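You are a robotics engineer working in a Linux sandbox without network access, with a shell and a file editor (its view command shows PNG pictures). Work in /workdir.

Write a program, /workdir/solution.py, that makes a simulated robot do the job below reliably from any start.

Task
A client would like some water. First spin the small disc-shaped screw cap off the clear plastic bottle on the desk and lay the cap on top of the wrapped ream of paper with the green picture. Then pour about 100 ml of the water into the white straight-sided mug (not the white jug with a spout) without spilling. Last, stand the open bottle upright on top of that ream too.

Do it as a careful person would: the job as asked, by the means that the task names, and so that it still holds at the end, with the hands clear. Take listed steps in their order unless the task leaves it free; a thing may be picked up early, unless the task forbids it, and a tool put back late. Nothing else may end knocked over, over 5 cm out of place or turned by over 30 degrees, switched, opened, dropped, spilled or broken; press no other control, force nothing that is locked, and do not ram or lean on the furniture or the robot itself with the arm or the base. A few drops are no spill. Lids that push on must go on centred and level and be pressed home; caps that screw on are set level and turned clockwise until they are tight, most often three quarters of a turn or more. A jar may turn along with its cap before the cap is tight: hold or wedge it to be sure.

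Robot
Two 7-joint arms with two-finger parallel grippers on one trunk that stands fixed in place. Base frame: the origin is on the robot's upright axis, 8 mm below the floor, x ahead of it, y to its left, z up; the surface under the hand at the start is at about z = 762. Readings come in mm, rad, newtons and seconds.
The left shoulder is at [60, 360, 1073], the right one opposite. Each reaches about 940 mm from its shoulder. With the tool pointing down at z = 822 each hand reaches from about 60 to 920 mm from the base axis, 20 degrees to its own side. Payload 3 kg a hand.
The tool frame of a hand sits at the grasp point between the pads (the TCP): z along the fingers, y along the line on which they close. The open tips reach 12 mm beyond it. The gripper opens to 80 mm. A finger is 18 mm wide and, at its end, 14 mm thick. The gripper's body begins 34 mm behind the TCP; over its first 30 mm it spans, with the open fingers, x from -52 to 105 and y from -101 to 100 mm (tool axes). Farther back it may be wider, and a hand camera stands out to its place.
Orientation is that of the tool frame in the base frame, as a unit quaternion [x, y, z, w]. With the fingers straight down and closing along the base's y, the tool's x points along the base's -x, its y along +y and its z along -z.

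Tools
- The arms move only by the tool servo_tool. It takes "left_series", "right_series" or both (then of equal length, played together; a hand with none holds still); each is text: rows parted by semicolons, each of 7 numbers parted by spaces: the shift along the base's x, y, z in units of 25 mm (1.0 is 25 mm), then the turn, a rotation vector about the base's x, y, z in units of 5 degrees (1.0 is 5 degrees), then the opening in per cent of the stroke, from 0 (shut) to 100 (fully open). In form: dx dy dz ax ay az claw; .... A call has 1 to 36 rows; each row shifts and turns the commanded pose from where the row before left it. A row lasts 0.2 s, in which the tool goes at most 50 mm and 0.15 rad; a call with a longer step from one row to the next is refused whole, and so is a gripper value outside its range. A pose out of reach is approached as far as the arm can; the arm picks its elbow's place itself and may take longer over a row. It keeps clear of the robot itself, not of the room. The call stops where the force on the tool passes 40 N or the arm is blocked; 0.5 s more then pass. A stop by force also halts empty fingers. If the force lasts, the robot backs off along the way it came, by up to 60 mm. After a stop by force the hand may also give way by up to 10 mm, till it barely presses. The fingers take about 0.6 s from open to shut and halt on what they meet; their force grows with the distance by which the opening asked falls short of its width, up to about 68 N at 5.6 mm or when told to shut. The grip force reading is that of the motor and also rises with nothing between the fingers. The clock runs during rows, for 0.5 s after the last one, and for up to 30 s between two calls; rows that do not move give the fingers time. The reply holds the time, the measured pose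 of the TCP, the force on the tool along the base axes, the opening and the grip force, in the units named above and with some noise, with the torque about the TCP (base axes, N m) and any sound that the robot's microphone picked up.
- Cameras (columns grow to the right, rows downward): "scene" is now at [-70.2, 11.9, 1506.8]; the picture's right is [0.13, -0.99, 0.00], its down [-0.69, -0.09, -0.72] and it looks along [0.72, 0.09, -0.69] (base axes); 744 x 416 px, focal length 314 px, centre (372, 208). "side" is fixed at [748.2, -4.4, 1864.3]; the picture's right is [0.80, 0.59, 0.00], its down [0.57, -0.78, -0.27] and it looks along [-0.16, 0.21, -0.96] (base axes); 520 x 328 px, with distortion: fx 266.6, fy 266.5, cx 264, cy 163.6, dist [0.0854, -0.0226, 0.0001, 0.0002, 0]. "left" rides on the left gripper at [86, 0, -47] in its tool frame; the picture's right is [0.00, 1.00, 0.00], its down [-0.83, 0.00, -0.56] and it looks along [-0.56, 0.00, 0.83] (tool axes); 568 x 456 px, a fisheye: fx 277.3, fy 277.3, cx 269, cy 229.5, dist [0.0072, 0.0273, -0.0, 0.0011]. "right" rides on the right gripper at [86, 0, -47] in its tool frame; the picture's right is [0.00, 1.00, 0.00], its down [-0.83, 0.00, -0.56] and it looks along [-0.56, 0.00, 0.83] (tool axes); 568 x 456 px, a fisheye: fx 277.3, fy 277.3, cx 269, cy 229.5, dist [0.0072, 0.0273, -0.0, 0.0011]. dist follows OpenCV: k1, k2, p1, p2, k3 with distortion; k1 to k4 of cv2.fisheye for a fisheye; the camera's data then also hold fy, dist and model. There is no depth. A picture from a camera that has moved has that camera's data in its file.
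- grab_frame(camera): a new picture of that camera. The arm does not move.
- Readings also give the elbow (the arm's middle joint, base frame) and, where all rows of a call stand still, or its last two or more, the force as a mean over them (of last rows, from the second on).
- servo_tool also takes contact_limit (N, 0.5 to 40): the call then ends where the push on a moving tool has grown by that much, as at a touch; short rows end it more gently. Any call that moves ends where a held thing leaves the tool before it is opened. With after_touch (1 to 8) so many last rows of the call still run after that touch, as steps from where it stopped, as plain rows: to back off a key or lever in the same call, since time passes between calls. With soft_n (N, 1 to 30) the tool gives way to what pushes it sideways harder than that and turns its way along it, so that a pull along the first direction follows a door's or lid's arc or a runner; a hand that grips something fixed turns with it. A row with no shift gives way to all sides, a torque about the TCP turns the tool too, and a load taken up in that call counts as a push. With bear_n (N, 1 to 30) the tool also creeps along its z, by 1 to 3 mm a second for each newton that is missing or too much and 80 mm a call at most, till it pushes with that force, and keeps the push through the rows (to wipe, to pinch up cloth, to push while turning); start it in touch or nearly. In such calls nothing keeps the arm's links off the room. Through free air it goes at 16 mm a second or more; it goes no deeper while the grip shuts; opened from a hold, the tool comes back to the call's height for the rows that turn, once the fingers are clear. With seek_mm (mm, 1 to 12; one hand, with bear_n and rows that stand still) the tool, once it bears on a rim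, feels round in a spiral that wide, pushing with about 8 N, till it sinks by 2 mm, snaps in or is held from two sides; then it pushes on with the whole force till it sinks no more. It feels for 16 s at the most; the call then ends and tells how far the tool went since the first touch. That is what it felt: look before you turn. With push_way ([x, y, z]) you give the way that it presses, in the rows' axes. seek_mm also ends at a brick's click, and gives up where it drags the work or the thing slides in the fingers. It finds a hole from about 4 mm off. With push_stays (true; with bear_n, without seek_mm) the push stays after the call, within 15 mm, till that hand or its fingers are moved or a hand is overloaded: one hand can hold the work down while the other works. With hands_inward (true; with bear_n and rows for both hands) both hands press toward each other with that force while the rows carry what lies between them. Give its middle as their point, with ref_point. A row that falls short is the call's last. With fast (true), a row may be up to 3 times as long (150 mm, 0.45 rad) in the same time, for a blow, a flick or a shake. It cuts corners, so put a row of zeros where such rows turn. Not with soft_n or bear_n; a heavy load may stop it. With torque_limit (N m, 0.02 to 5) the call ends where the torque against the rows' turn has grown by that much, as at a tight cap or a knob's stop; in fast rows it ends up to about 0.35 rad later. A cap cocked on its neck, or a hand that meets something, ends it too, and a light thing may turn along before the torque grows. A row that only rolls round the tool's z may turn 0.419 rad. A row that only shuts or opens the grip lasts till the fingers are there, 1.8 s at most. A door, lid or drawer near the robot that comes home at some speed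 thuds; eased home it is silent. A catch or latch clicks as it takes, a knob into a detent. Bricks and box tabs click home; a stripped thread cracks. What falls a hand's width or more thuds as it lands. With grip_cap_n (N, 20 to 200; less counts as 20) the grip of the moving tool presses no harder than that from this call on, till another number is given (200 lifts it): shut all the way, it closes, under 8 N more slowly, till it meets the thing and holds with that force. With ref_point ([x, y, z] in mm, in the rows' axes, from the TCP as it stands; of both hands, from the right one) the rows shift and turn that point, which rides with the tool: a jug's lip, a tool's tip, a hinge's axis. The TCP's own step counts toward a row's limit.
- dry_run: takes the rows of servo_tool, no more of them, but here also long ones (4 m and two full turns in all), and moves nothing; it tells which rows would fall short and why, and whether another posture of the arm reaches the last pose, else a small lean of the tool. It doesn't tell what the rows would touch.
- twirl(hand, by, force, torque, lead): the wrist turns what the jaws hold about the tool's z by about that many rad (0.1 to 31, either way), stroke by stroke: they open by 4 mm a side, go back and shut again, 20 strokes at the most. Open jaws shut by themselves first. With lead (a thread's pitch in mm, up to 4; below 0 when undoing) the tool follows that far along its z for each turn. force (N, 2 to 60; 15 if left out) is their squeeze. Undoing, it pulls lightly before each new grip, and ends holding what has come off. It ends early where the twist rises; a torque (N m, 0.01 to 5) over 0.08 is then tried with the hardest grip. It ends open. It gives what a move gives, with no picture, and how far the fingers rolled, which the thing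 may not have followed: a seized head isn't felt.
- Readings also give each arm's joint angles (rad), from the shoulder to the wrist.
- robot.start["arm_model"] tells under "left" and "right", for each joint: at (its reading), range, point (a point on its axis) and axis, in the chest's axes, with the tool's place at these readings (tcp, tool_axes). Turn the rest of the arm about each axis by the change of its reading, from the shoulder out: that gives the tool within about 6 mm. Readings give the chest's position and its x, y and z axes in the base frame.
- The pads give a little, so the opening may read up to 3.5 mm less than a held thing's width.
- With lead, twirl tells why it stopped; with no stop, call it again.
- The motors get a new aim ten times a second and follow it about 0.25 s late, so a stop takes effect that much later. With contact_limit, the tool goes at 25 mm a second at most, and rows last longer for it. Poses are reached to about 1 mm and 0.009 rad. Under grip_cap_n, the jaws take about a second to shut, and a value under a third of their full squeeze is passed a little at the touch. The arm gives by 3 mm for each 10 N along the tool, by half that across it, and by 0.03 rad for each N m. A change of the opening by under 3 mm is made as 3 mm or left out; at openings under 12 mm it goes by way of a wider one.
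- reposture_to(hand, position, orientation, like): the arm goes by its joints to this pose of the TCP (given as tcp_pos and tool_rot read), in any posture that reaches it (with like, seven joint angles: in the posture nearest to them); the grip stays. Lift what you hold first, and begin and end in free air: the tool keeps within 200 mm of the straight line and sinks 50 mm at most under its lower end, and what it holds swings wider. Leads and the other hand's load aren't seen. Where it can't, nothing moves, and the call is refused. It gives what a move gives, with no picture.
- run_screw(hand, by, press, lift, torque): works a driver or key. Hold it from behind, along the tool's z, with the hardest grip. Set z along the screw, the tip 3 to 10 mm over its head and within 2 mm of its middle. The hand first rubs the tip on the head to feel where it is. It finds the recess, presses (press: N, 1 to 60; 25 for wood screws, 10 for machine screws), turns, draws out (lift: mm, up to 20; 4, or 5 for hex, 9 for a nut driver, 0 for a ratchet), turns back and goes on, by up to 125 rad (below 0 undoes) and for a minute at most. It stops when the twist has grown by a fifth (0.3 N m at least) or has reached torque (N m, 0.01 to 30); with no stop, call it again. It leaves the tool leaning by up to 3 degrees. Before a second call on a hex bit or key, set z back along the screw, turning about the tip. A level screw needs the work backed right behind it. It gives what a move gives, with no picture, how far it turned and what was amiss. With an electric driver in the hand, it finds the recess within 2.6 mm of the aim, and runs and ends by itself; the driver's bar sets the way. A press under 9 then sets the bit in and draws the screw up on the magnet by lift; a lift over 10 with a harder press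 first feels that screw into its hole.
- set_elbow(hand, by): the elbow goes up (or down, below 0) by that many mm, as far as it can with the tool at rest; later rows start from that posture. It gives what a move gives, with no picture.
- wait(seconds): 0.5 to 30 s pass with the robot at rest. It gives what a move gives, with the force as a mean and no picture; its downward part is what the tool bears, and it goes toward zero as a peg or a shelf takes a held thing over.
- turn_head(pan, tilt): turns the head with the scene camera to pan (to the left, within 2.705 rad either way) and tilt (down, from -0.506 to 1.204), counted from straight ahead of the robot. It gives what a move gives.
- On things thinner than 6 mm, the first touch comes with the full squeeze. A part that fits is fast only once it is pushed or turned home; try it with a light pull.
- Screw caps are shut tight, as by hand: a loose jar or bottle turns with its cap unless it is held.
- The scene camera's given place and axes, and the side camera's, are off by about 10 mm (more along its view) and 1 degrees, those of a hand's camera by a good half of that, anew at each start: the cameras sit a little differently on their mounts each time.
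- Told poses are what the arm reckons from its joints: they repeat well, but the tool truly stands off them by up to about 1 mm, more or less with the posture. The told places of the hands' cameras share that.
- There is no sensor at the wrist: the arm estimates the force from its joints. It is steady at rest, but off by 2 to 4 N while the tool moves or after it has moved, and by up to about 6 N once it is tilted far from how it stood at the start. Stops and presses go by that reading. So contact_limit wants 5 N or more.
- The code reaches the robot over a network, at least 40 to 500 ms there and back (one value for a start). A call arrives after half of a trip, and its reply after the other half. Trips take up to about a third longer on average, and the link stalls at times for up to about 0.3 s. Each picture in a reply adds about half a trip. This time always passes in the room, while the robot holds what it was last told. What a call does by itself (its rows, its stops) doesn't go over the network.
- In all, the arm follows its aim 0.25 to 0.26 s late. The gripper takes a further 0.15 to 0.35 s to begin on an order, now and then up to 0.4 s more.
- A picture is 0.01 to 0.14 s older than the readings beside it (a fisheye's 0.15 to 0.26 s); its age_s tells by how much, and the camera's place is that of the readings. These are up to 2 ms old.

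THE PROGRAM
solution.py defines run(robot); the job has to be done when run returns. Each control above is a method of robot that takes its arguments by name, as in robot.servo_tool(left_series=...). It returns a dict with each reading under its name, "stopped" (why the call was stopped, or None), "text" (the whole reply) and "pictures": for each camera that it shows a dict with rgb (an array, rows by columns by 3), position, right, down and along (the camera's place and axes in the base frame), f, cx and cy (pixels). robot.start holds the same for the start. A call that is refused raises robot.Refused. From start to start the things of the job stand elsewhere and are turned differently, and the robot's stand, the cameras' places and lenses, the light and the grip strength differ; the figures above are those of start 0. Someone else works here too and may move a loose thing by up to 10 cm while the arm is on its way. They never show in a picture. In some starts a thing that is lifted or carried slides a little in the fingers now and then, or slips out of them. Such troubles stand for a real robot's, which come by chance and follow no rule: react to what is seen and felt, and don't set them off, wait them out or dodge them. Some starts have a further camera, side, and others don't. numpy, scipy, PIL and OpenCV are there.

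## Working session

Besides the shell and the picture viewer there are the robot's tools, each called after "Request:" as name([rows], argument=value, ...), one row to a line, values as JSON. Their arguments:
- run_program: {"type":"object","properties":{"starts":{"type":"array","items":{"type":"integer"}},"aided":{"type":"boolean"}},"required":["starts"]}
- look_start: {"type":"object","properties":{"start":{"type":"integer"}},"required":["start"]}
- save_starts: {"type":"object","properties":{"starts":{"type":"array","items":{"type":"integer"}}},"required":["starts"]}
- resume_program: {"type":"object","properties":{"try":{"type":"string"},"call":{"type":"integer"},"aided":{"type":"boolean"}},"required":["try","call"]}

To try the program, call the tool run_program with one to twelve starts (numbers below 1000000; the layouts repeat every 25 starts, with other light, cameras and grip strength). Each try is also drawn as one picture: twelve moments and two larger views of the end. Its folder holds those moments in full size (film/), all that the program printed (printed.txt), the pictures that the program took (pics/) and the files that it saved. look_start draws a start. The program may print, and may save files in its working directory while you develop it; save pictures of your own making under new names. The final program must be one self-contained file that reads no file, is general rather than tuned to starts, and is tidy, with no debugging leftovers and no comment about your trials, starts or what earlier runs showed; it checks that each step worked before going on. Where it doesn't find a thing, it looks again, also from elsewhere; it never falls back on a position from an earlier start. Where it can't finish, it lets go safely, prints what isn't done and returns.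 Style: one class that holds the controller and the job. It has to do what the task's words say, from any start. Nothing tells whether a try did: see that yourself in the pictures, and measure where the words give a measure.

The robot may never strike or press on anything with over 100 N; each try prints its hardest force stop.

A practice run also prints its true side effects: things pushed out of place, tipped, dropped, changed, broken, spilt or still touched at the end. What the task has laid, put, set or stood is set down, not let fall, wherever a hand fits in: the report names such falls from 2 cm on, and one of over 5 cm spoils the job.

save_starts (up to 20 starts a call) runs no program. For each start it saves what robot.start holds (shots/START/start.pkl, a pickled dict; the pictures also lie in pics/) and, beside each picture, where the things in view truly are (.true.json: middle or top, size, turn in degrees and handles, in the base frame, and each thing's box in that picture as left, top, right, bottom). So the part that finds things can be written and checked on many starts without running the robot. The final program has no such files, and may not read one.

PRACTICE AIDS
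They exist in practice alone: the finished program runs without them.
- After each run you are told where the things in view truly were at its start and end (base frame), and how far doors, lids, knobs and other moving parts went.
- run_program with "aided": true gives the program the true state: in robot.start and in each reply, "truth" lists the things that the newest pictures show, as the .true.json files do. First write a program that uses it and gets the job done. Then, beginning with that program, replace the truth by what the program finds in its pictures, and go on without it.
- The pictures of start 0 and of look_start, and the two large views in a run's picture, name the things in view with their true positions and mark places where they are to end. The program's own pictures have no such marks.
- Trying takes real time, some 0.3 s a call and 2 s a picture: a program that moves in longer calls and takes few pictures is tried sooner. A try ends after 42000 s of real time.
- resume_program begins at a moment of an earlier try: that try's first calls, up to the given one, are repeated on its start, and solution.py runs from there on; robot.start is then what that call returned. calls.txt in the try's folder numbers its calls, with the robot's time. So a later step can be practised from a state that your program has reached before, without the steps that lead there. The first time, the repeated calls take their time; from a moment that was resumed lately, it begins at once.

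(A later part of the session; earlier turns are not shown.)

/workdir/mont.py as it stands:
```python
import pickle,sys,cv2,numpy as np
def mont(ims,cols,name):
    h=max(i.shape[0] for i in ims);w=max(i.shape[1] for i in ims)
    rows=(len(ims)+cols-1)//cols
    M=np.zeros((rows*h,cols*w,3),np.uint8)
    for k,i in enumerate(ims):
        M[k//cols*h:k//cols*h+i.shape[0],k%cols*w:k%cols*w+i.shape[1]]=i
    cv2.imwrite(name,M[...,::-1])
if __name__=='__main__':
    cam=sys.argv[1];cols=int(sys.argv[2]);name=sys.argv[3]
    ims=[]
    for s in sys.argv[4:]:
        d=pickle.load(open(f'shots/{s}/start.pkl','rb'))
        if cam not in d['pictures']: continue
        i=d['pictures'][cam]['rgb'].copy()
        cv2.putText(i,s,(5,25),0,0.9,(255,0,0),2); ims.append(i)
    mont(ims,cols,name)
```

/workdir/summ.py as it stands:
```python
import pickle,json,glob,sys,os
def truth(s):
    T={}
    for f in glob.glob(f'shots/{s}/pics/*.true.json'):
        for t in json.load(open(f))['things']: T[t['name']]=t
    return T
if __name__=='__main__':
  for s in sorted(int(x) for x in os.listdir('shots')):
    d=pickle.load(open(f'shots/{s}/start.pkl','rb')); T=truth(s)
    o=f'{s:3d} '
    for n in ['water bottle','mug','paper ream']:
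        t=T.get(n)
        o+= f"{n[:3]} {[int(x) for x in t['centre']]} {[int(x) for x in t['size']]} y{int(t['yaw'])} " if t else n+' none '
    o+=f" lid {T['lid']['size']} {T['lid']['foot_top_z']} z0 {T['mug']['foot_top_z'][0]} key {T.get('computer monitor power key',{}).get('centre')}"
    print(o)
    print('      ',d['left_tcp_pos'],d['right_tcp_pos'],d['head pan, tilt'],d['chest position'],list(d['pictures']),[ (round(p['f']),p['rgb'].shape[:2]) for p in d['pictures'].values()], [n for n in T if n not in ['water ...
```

View /workdir/v/a.png

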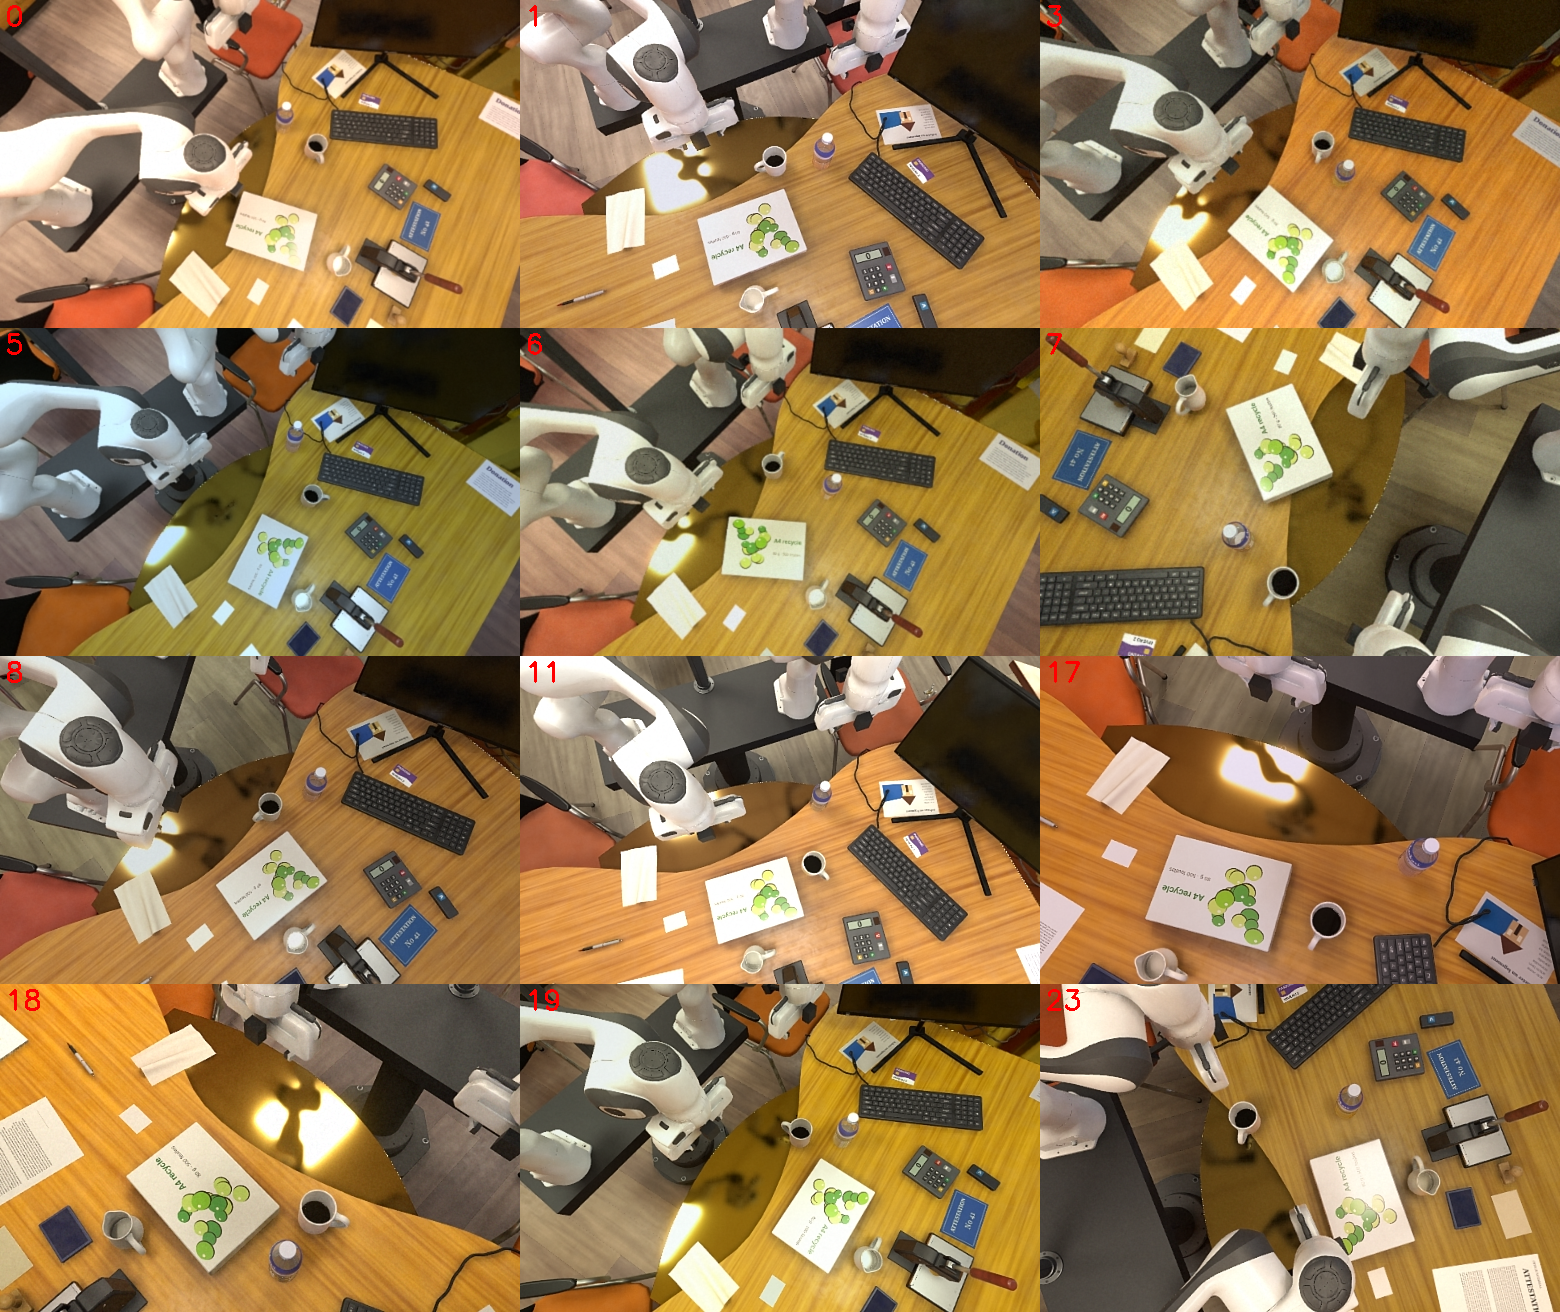

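View /workdir/v/b.png

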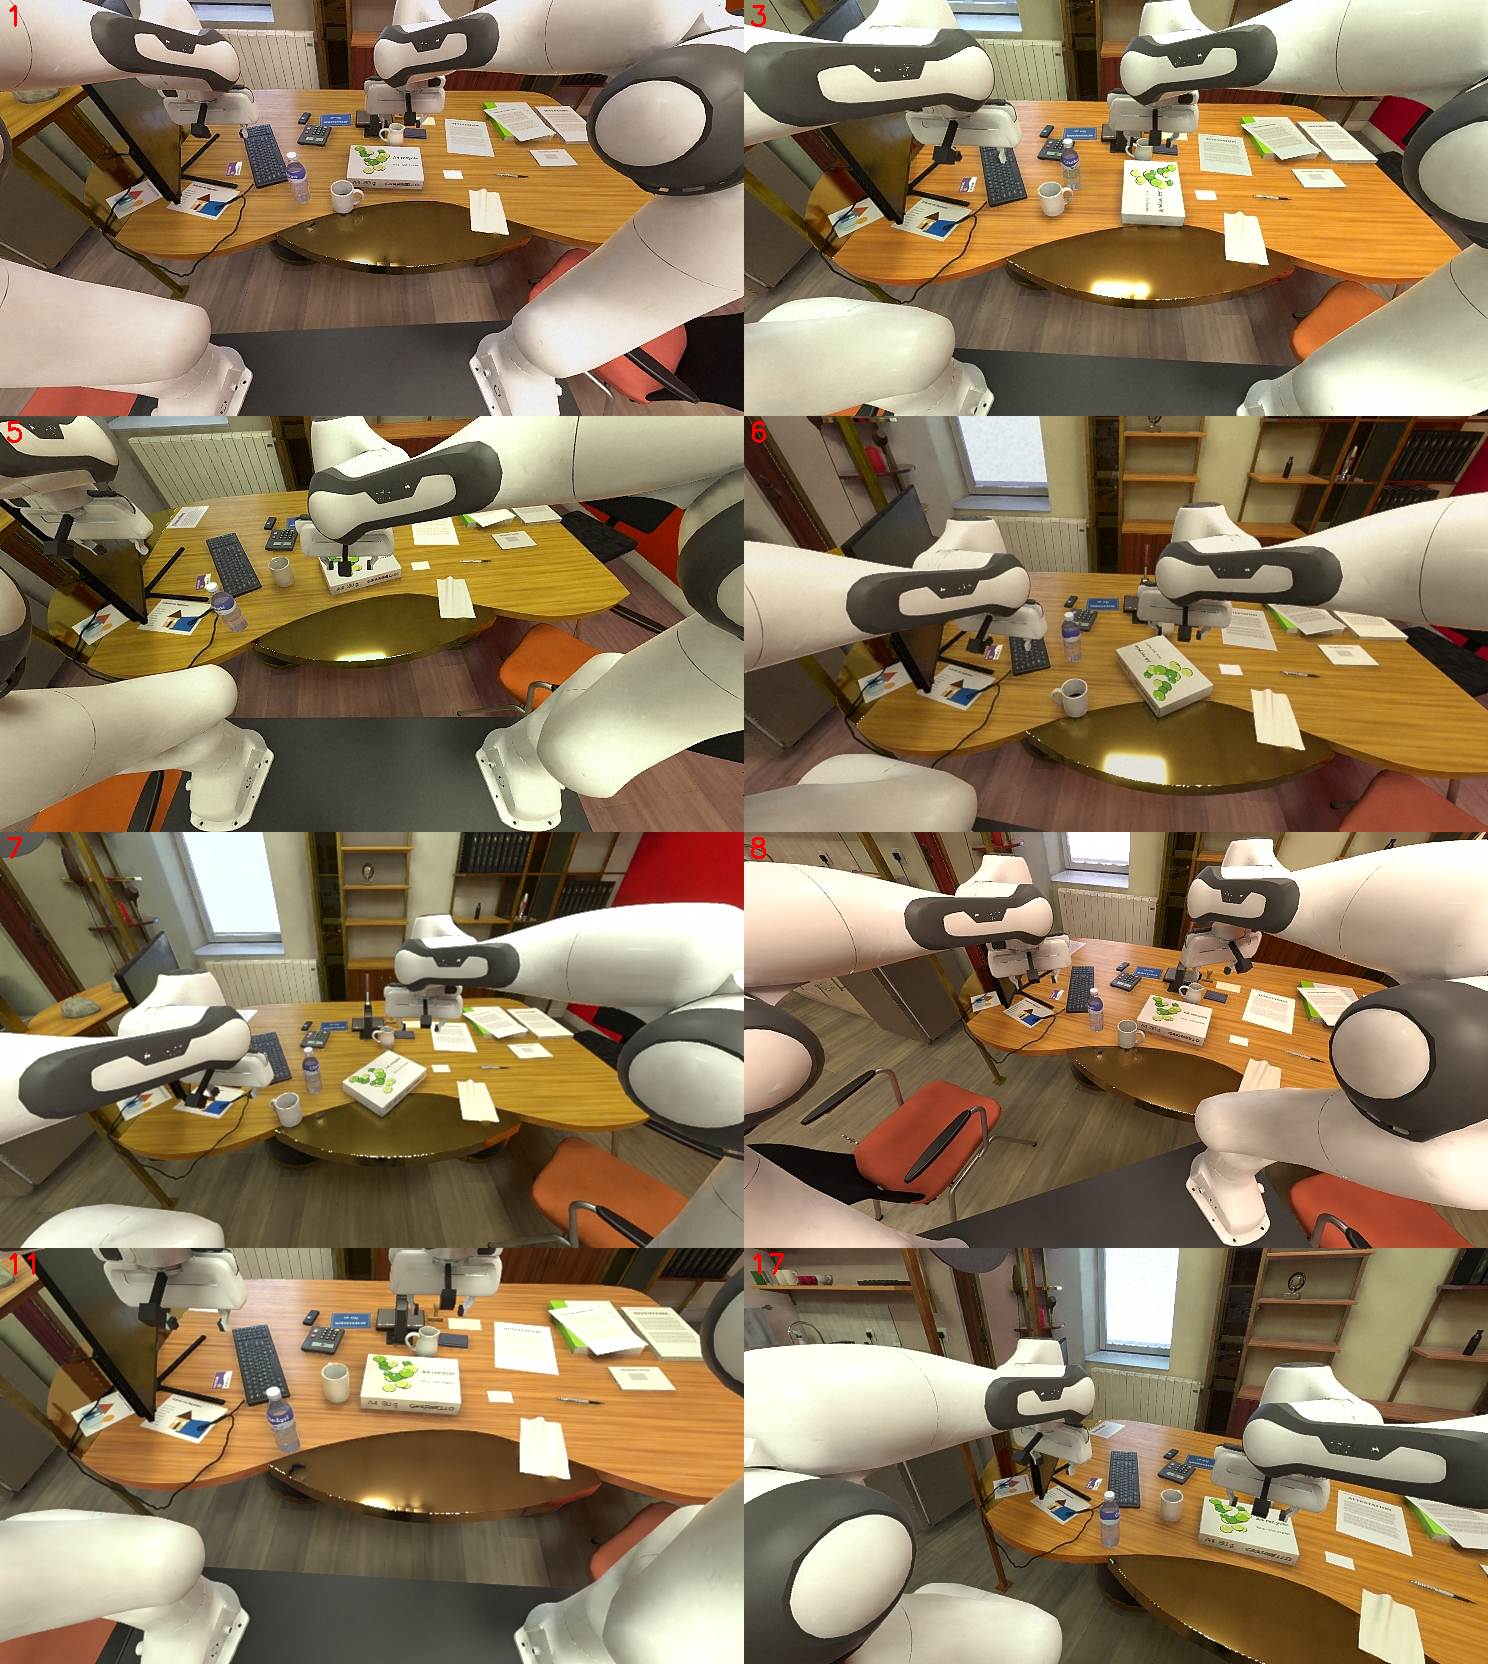

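View /workdir/v/c.png

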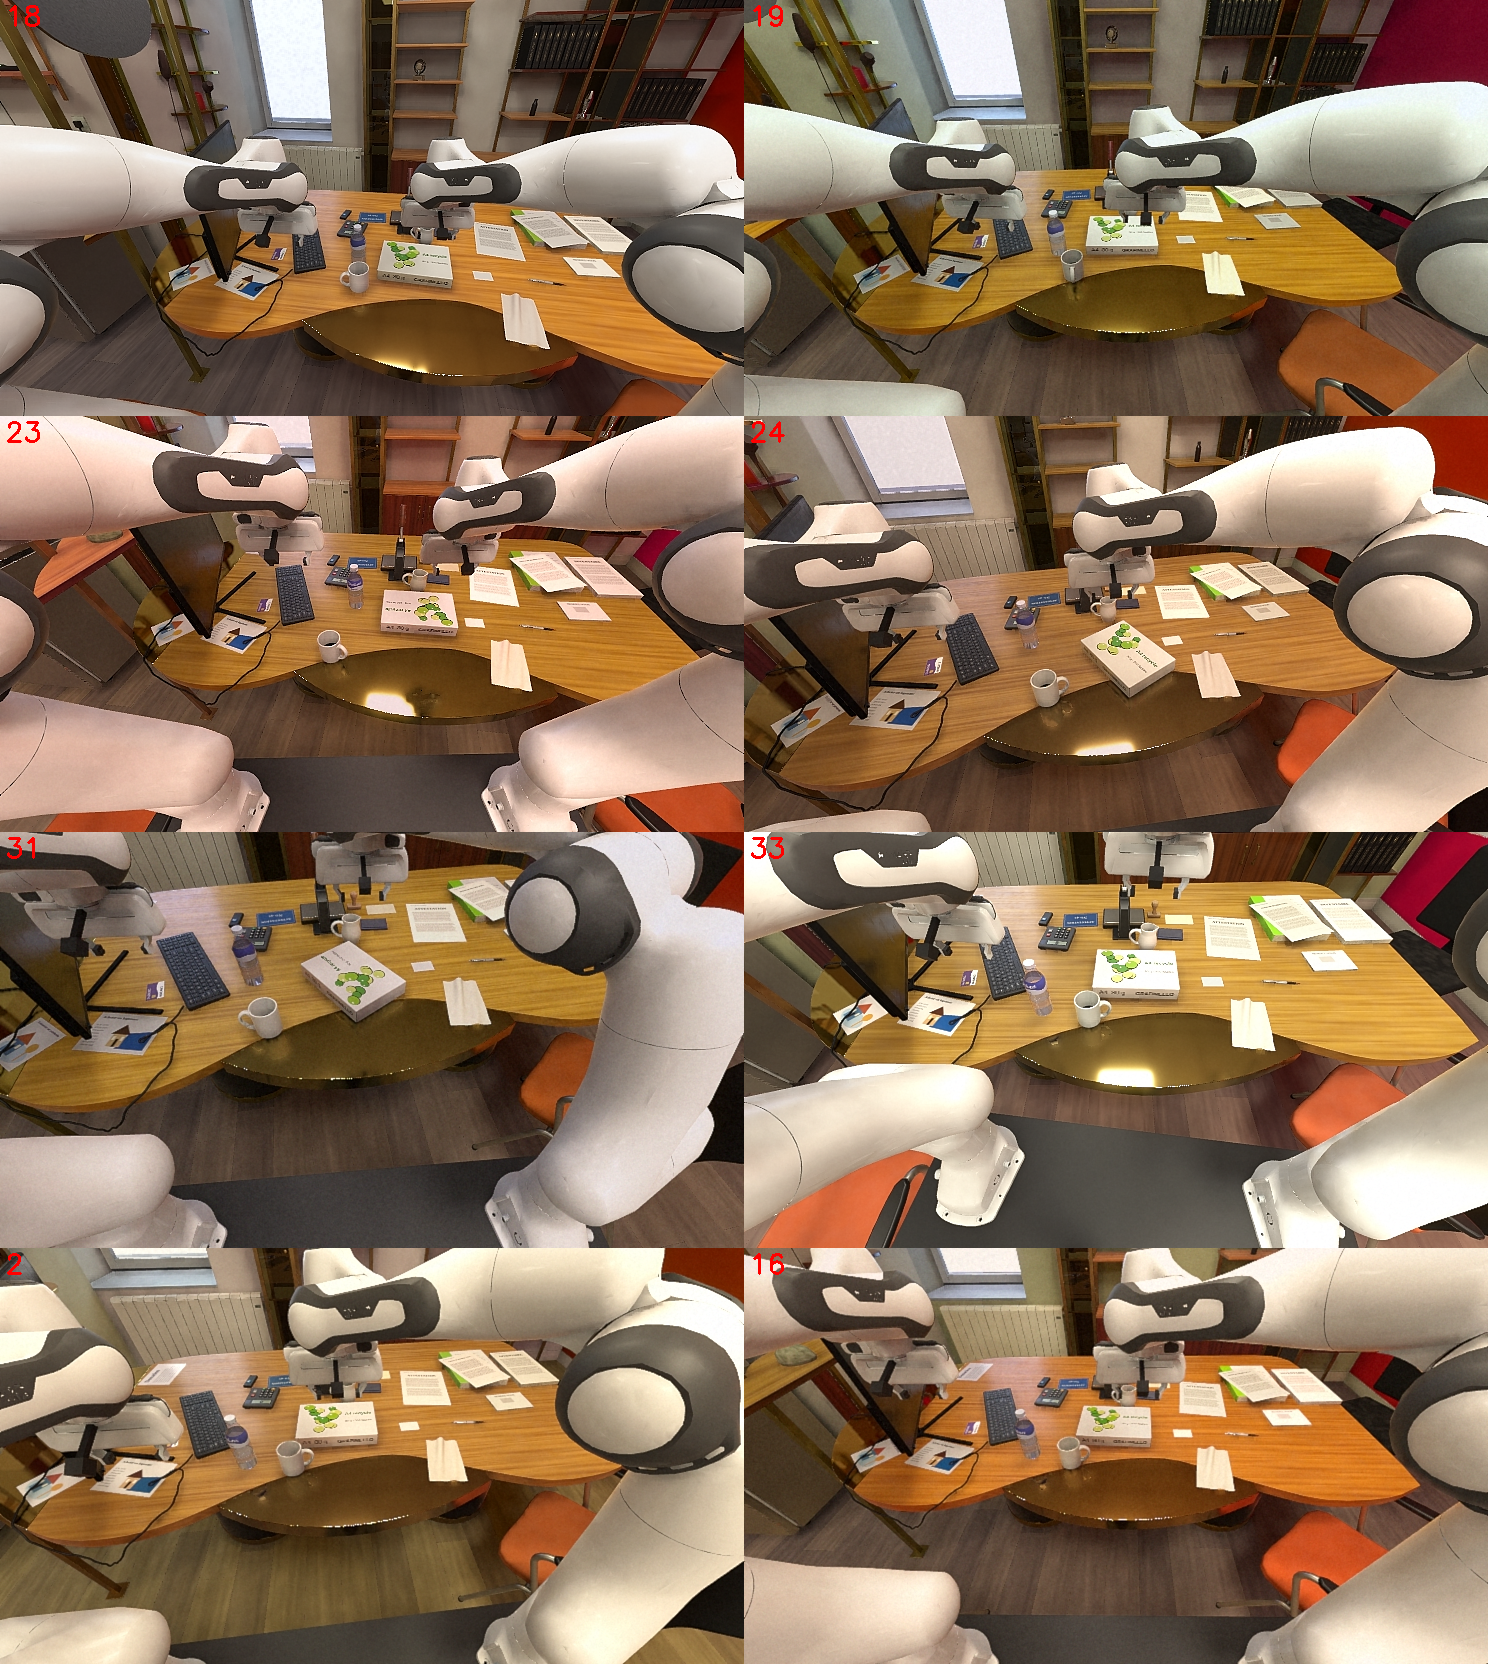

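Request:
save_starts(starts=[58,83,108,133,158,183,56,81,106,131,156,40,41,42,43,44,45,46,47,48])

```text
shots/58: start.pkl, pics/000_scene.true.json, pics/000_right.true.json, pics/000_left.true.json, pics/000_side.true.json
shots/83: start.pkl, pics/000_scene.true.json, pics/000_right.true.json, pics/000_left.true.json, pics/000_side.true.json
shots/108: start.pkl, pics/000_scene.true.json, pics/000_right.true.json, pics/000_left.true.json, pics/000_side.true.json
shots/133: start.pkl, pics/000_scene.true.json, pics/000_right.true.json, pics/000_left.true.json, pics/000_side.true.json
shots/158: start.pkl, pics/000_scene.true.json, pics/000_right.true.json, pics/000_left.true.json, pics/000_side.true.json
shots/183: start.pkl, pics/000_scene.true.json, pics/000_right.true.json, pics/000_left.true.json, pics/000_side.true.json
shots/56: start.pkl, pics/000_scene.true.json, pics/000_right.true.json, pics/000_left.true.json, pics/000_side.true.json
shots/81: start.pkl, pics/000_scene.true.json, pics/000_right.true.json, pics/000_left.true.json, pics/000_side.true.json
shots/106: start.pkl, pics/000_scene.true.json, pics/000_right.true.json, pics/000_left.true.json, pics/000_side.true.json
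shots/131: start.pkl, pics/000_scene.true.json, pics/000_right.true.json, pics/000_left.true.json, pics/000_side.true.json
shots/156: start.pkl, pics/000_scene.true.json, pics/000_right.true.json, pics/000_left.true.json, pics/000_side.true.json
shots/40: start.pkl, pics/000_scene.true.json, pics/000_right.true.json, pics/000_left.true.json, pics/000_side.true.json
shots/41: start.pkl, pics/000_scene.true.json, pics/000_right.true.json, pics/000_left.true.json, pics/000_side.true.json
shots/42: start.pkl, pics/000_scene.true.json, pics/000_right.true.json, pics/000_left.true.json, pics/000_side.true.json
shots/43: start.pkl, pics/000_scene.true.json, pics/000_right.true.json, pics/000_left.true.json, pics/000_side.true.json
shots/44: start.pkl, pics/000_scene.true.json, pics/000_right.true.json, pics/000_left.true.json, pics/000_side.true.json
shots/45: start.pkl, pics/000_scene.true.json, pics/000_right.true.json, pics/000_left.true.json, pics/000_side.true.json
shots/46: start.pkl, pics/000_scene.true.json, pics/000_right.true.json, pics/000_left.true.json, pics/000_side.true.json
shots/47: start.pkl, pics/000_scene.true.json, pics/000_right.true.json, pics/000_left.true.json, pics/000_side.true.json
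shots/48: start.pkl, pics/000_scene.true.json, pics/000_right.true.json, pics/000_left.true.json, pics/000_side.true.json
```

```bash
cd /workdir; cat > summ2.py <<'E'
from summ import *
import collections
G=collections.OrderedDict()
for s in sorted((int(x) for x in os.listdir('shots')),key=lambda s:(s%25,s)):
    T=truth(s)
    k=(s%25,)
    b=T['water bottle']['centre']
    for kk,v in G.items():
        if kk[0]==s%25 and abs(kk[1]-b[0])<5 and abs(kk[2]-b[1])<5: v[1].append(s);break
    else:
        G[(s%25,b[0],b[1])]=(' '.join(f"{[int(x) for x in T[n]['centre'][:2]]} {int(T[n]['yaw'])}" for n in ['water bottle','mug','paper ream'])+f" key {T['computer monitor power key']['centre'][:2]} {T['computer monitor power key']['axis']}",[s])
for k,v in G.items(): print(k[0],*v)
E
python3 summ2.py; python3 -c "
from summ import *
print(truth(1)['computer monitor'],truth(1)['computer monitor power key'])"
```

```text
0 [542, 417] -157 [723, 394] -36 [757, 35] -161 key [490.0, 731.0] [-0.49, 0.87, 0.0] [0, 25]
1 [646, 216] -133 [594, 39] -93 [789, -112] -95 key [531.0, 545.0] [-0.37, 0.93, 0.0] [1, 26]
2 [708, 329] -129 [665, 149] -89 [868, 9] -91 key [575.0, 651.0] [-0.42, 0.91, 0.0] [2, 27]
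3 [771, 196] -58 [646, 229] -68 [733, -105] 179 key [459.0, 611.0] [-0.43, 0.9, 0.0] [3, 28]
4 [671, 381] -126 [638, 199] -86 [849, 71] -88 key [520.0, 696.0] [-0.47, 0.88, 0.0] [4, 29]
5 [489, 487] -114 [733, 376] 40 [785, 60] -70 key [429.0, 686.0] [-0.52, 0.85, 0.0] [5, 30]
6 [727, 308] 145 [493, 246] 96 [685, -30] 36 key [406.0, 614.0] [-0.5, 0.87, 0.0] [6, 56, 81, 106, 156]
6 [827, 317] 145 [593, 256] 96 [784, -20] 36 key [506.0, 623.0] [-0.5, 0.87, 0.0] [31, 131]
7 [729, 321] -17 [570, 380] 79 [784, 26] -37 key [529.0, 670.0] [-0.52, 0.85, 0.0] [7, 32]
8 [771, -187] -168 [625, -300] -128 [695, -537] -130 key [870.0, 148.0] [0.24, 0.97, 0.0] [8, 83]
8 [534, 346] -123 [511, 162] -83 [728, 45] -85 key [367.0, 652.0] [-0.52, 0.86, 0.0] [33, 58, 133, 158, 183]
8 [833, -108] -168 [687, -221] -128 [757, -458] -130 key [931.0, 226.0] [0.24, 0.97, 0.0] [108]
9 [668, 415] -123 [645, 232] -83 [862, 115] -85 key [501.0, 722.0] [-0.52, 0.86, 0.0] [9, 34]
10 [630, 402] -125 [601, 219] -85 [815, 95] -87 key [472.0, 713.0] [-0.49, 0.87, 0.0] [10, 35]
11 [515, 277] -92 [748, 174] 25 [774, -67] -93 key [494.0, 581.0] [-0.4, 0.91, 0.0] [11, 36]
12 [633, 296] -135 [572, 122] -95 [759, -39] -97 key [533.0, 630.0] [-0.33, 0.94, 0.0] [12, 37]
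13 [648, 223] -134 [593, 47] -94 [786, -107] -96 key [538.0, 555.0] [-0.36, 0.93, 0.0] [13, 38]
14 [664, 358] -123 [641, 175] -83 [858, 58] -85 key [498.0, 665.0] [-0.52, 0.86, 0.0] [14, 39]
15 [632, 235] -133 [578, 58] -93 [772, -94] -95 key [519.0, 565.0] [-0.37, 0.93, 0.0] [15, 40]
16 [728, 339] -131 [680, 160] -91 [879, 14] -93 key [605.0, 665.0] [-0.4, 0.92, 0.0] [16, 41]
17 [582, 437] 34 [822, 298] -9 [845, 39] -80 key [551.0, 668.0] [-0.46, 0.89, 0.0] [17, 42]
18 [830, 137] 31 [692, 135] 110 [832, -109] -95 key [582.0, 551.0] [-0.36, 0.93, 0.0] [18, 43]
19 [774, 309] 152 [630, 216] -169 [873, 47] -86 key [524.0, 661.0] [-0.5, 0.86, 0.0] [19, 44]
20 [608, 326] -132 [557, 149] -92 [754, 0] -94 key [489.0, 654.0] [-0.38, 0.92, 0.0] [20, 45]
21 [658, 237] -131 [609, 58] -91 [808, -88] -93 key [535.0, 563.0] [-0.39, 0.92, 0.0] [21, 46]
22 [604, 282] -129 [562, 102] -89 [767, -37] -91 key [468.0, 604.0] [-0.43, 0.9, 0.0] [22]
22 [653, 333] -129 [611, 153] -89 [816, 14] -91 key [518.0, 654.0] [-0.43, 0.9, 0.0] [47]
23 [796, 68] -95 [500, 137] -123 [715, -195] 83 key [514.0, 530.0] [-0.3, 0.95, 0.0] [23, 48]
24 [835, 249] 95 [551, 143] -85 [696, -119] -150 key [466.0, 600.0] [-0.46, 0.89, 0.0] [24]
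{'name': 'computer monitor', 'centre': [800.0, 634.0, 1033.0], 'size': [646.0, 237.0, 562.0], 'yaw': 22.0, 'tilt': 0, 'foot_top_z': [752.0, 1314.0], 'box': [324, 94, 596, 475]} {'name': 'computer monitor power key', 'centre': [531.0, 545.0, 902.0], 'handles': [[532.0, 543.0, 902.0]], 'moves': 'slides', 'axis': [-0.37, 0.93, 0.0], 'now': -0.0, 'shut_open': [0.0, 2.0], 'box': [447, 140, 457, 157]}
```

```bash
cd /workdir; python3 mont.py left 3 v/a.png 1 3 5 6 8 11 17 18 23;python3 mont.py right 3 v/b.png 1 3 5 6 8 11 17 18 23
```

```text
(no output)
```

View /workdir/v/a.png

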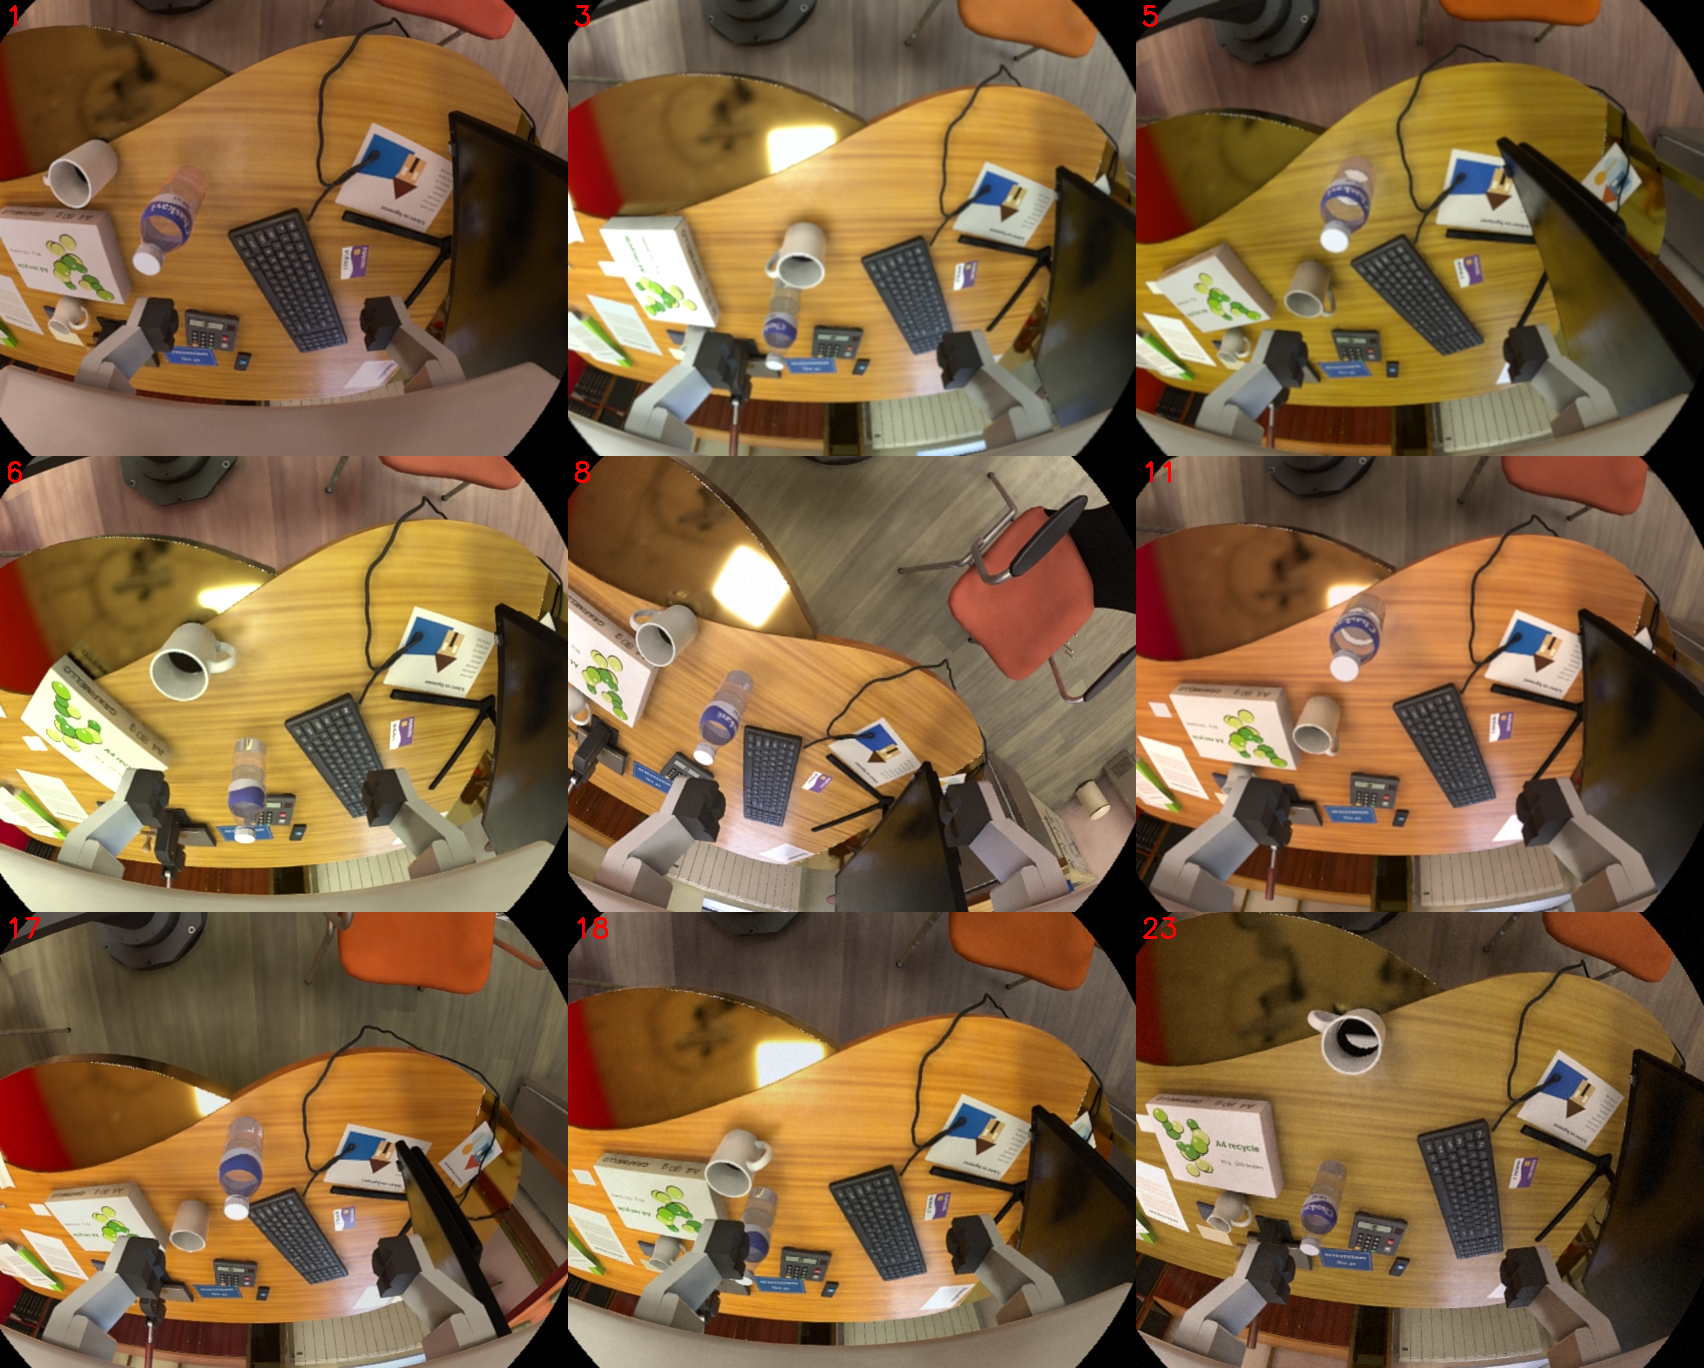

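View /workdir/v/b.png

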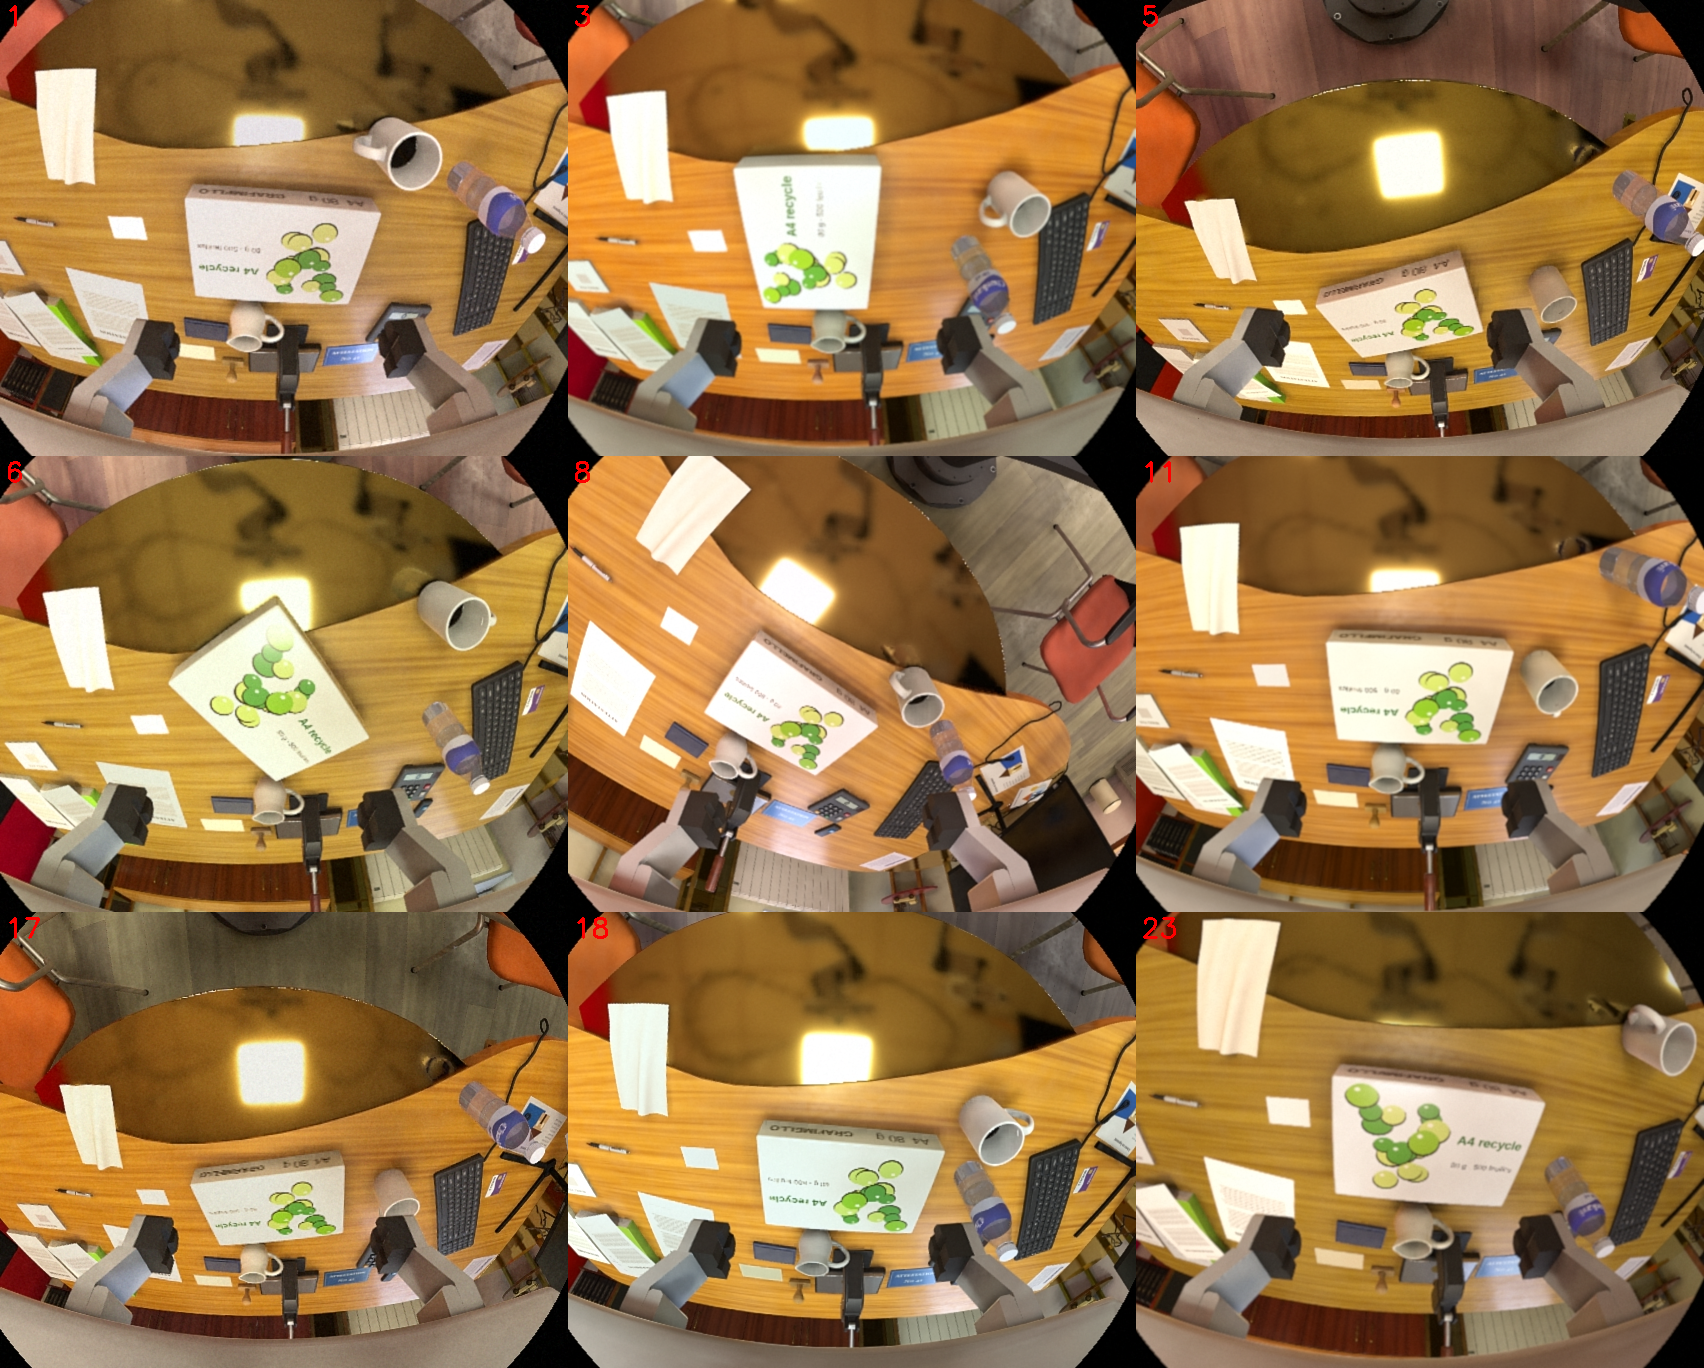

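```bash
cd /workdir; cat > dev.py <<'E'
import numpy as np, pickle, cv2, time
from scipy.spatial.transform import Rotation as Rot
np.set_printoptions(precision=3,suppress=True,linewidth=200)
def rv(v): return cv2.Rodrigues(np.asarray(v,float))[0]
def logR(R): return Rot.from_matrix(R).as_rotvec()
def unit(v): v=np.asarray(v,float); return v/np.linalg.norm(v)
UP=np.array([0,0,1.])
def hd(a): return np.array([np.cos(a),np.sin(a),0])
def frame(z,x):
    z=unit(z); x=unit(np.asarray(x,float)-np.dot(x,z)*z); return np.column_stack([x,np.cross(z,x),z])
class Arm:
    def __init__(s,m,cp,ca):
        A=np.array(ca).T; cp=np.array(cp)
        s.at=np.array(m['at']); s.lo,s.hi=np.array(m['range']).T
        s.pt=np.array(m['point'])@A.T+cp; s.ax=np.array([unit(a) for a in m['axis']])@A.T
        s.tcp=A@m['tcp']+cp; s.R=A@Rot.from_matrix(np.array(m['tool_axes']).T).as_matrix()
    def fk(s,q):
        R=np.eye(3);t=np.zeros(3);P=np.empty((7,3));X=np.empty((7,3))
        for i in range(7):
            P[i]=R@s.pt[i]+t; X[i]=R@s.ax[i]
            R=R@rv(s.ax[i]*(q[i]-s.at[i])); t=P[i]-R@s.pt[i]
        return R@s.tcp+t,R@s.R,P,X
class Dev:
    def __init__(s,robot):
        s.r=robot; s.s=dict(robot.start); s.n=0; s.truth={}; s.note(robot.start)
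    def note(s,o):
        s.s.update(o)
        for t in o.get('truth',[]) or []:
            if isinstance(t,dict): s.truth[t['name']]=t
        return o
    def pose(s,h): return np.array(s.s[h+'_tcp_pos'],float),Rot.from_quat(s.s[h+'_tool_rot']).as_matrix()
    def q(s,h): return np.array(s.s[h+'_joint angles'])
    def rows(s,h,path,claw,v=40,w=0.12):
        p,R=s.pose(h); out=[]
        for p1,R1 in path:
            d=np.asarray(p1)-p; a=logR(R1@R.T); n=max(1,int(np.ceil(max(np.linalg.norm(d)/v,np.linalg.norm(a)/w))))
            out+=[np.r_[d/n/25,np.degrees(a)/n/5,claw]]*n; p,R=np.asarray(p1,float),R1
        return out
    def txt(s,rows): return ';'.join(' '.join(f'{x:.4f}' for x in r) for r in rows)
    def move(s,h,path,claw,v=40,w=0.12,**kw):
        rows=s.rows(h,path,claw,v,w)
        for i in range(0,len(rows),36):
            o=s.note(s.r.servo_tool(**{h+'_series':s.txt(rows[i:i+36])},**kw))
            if o['stopped']: break
        p,R=s.pose(h)
        print(f"mv {h} t={s.s['time']} p={p} e={np.linalg.norm(p-path[-1][0]):.1f} {np.linalg.norm(logR(R@path[-1][1].T)):.3f} q={s.q(h)} F={s.s[h+'_contact_force']} T={s.s[h+'_ft_torque']} w={s.s[h+'_grip_width']} gf={s.s[h+'_finger_force']} stop={o['stopped']}")
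        return o
    def grab(s,c,tag=''):
        o=s.note(s.r.grab_frame(camera=c)); p=o['pictures'][c]
        s.n+=1
        pickle.dump(dict(pic=p,truth=s.truth,state={k:v for k,v in s.s.items() if k not in('pictures','truth')}),open(f'f{s.n:03d}_{c}_{tag}.pkl','wb'))
        return p
E
cat > solution.py <<'E'
import sys; sys.path.insert(0,'/workdir')
from dev import *
def run(robot):
    import os; print(os.getcwd())
    print(robot.start.get('truth'))
    d=Dev(robot)
    p,R=d.pose('right')
    o=d.move('right',[(p+[-80,-50,0],R)],100); print(o['text'],list(o),list(o['pictures']))
    o=robot.dry_run(right_series='20 0 0 0 0 0 100;-20 0 0 0 -18 0 100'); print(o)
    o=robot.wait(seconds=1); print(o['text'])
    o=robot.wait(seconds=5); print(o['text'])
    o=robot.wait(seconds=5); print(o['text'])
    b=np.array(d.truth['lid']['centre'])
    p,R=d.pose('left')
    d.move('left',[(b+[0,0,100],R)],100); d.grab('left')
    d.move('left',[(b+[0,0,40],R)],100); d.grab('left')
    d.move('left',[(b+[0,0,6],R)],100); d.grab('left')
    o=d.move('left',[(b+[0,0,6],R)],0,grip_cap_n=40);print(o['text'])
    print(robot.wait(seconds=1)['text']); d.grab('left')
    d.move('left',[(b+[0,0,130],R)],0,v=20)
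    for k in range(3): print(robot.wait(seconds=3)['left_contact_force'])
    d.grab('left');d.grab('scene');d.grab('right')
    for k in range(4):
        d.move('left',[(b+[0,0,130+20*(k%2*2-1)],R)],0,v=20)
        for k in range(2): print(robot.wait(seconds=3)['left_contact_force'])
    d.move('left',[(b+[0,0,20],R)],0,v=20)
    o=d.move('left',[(b+[0,0,0],R)],0,v=2,contact_limit=6);print(o['text'])
    d.move('left',[d.pose('left')],100)
    d.move('left',[(b+[0,0,130],R)],100,v=20)
E
```

```text
(no output)
```

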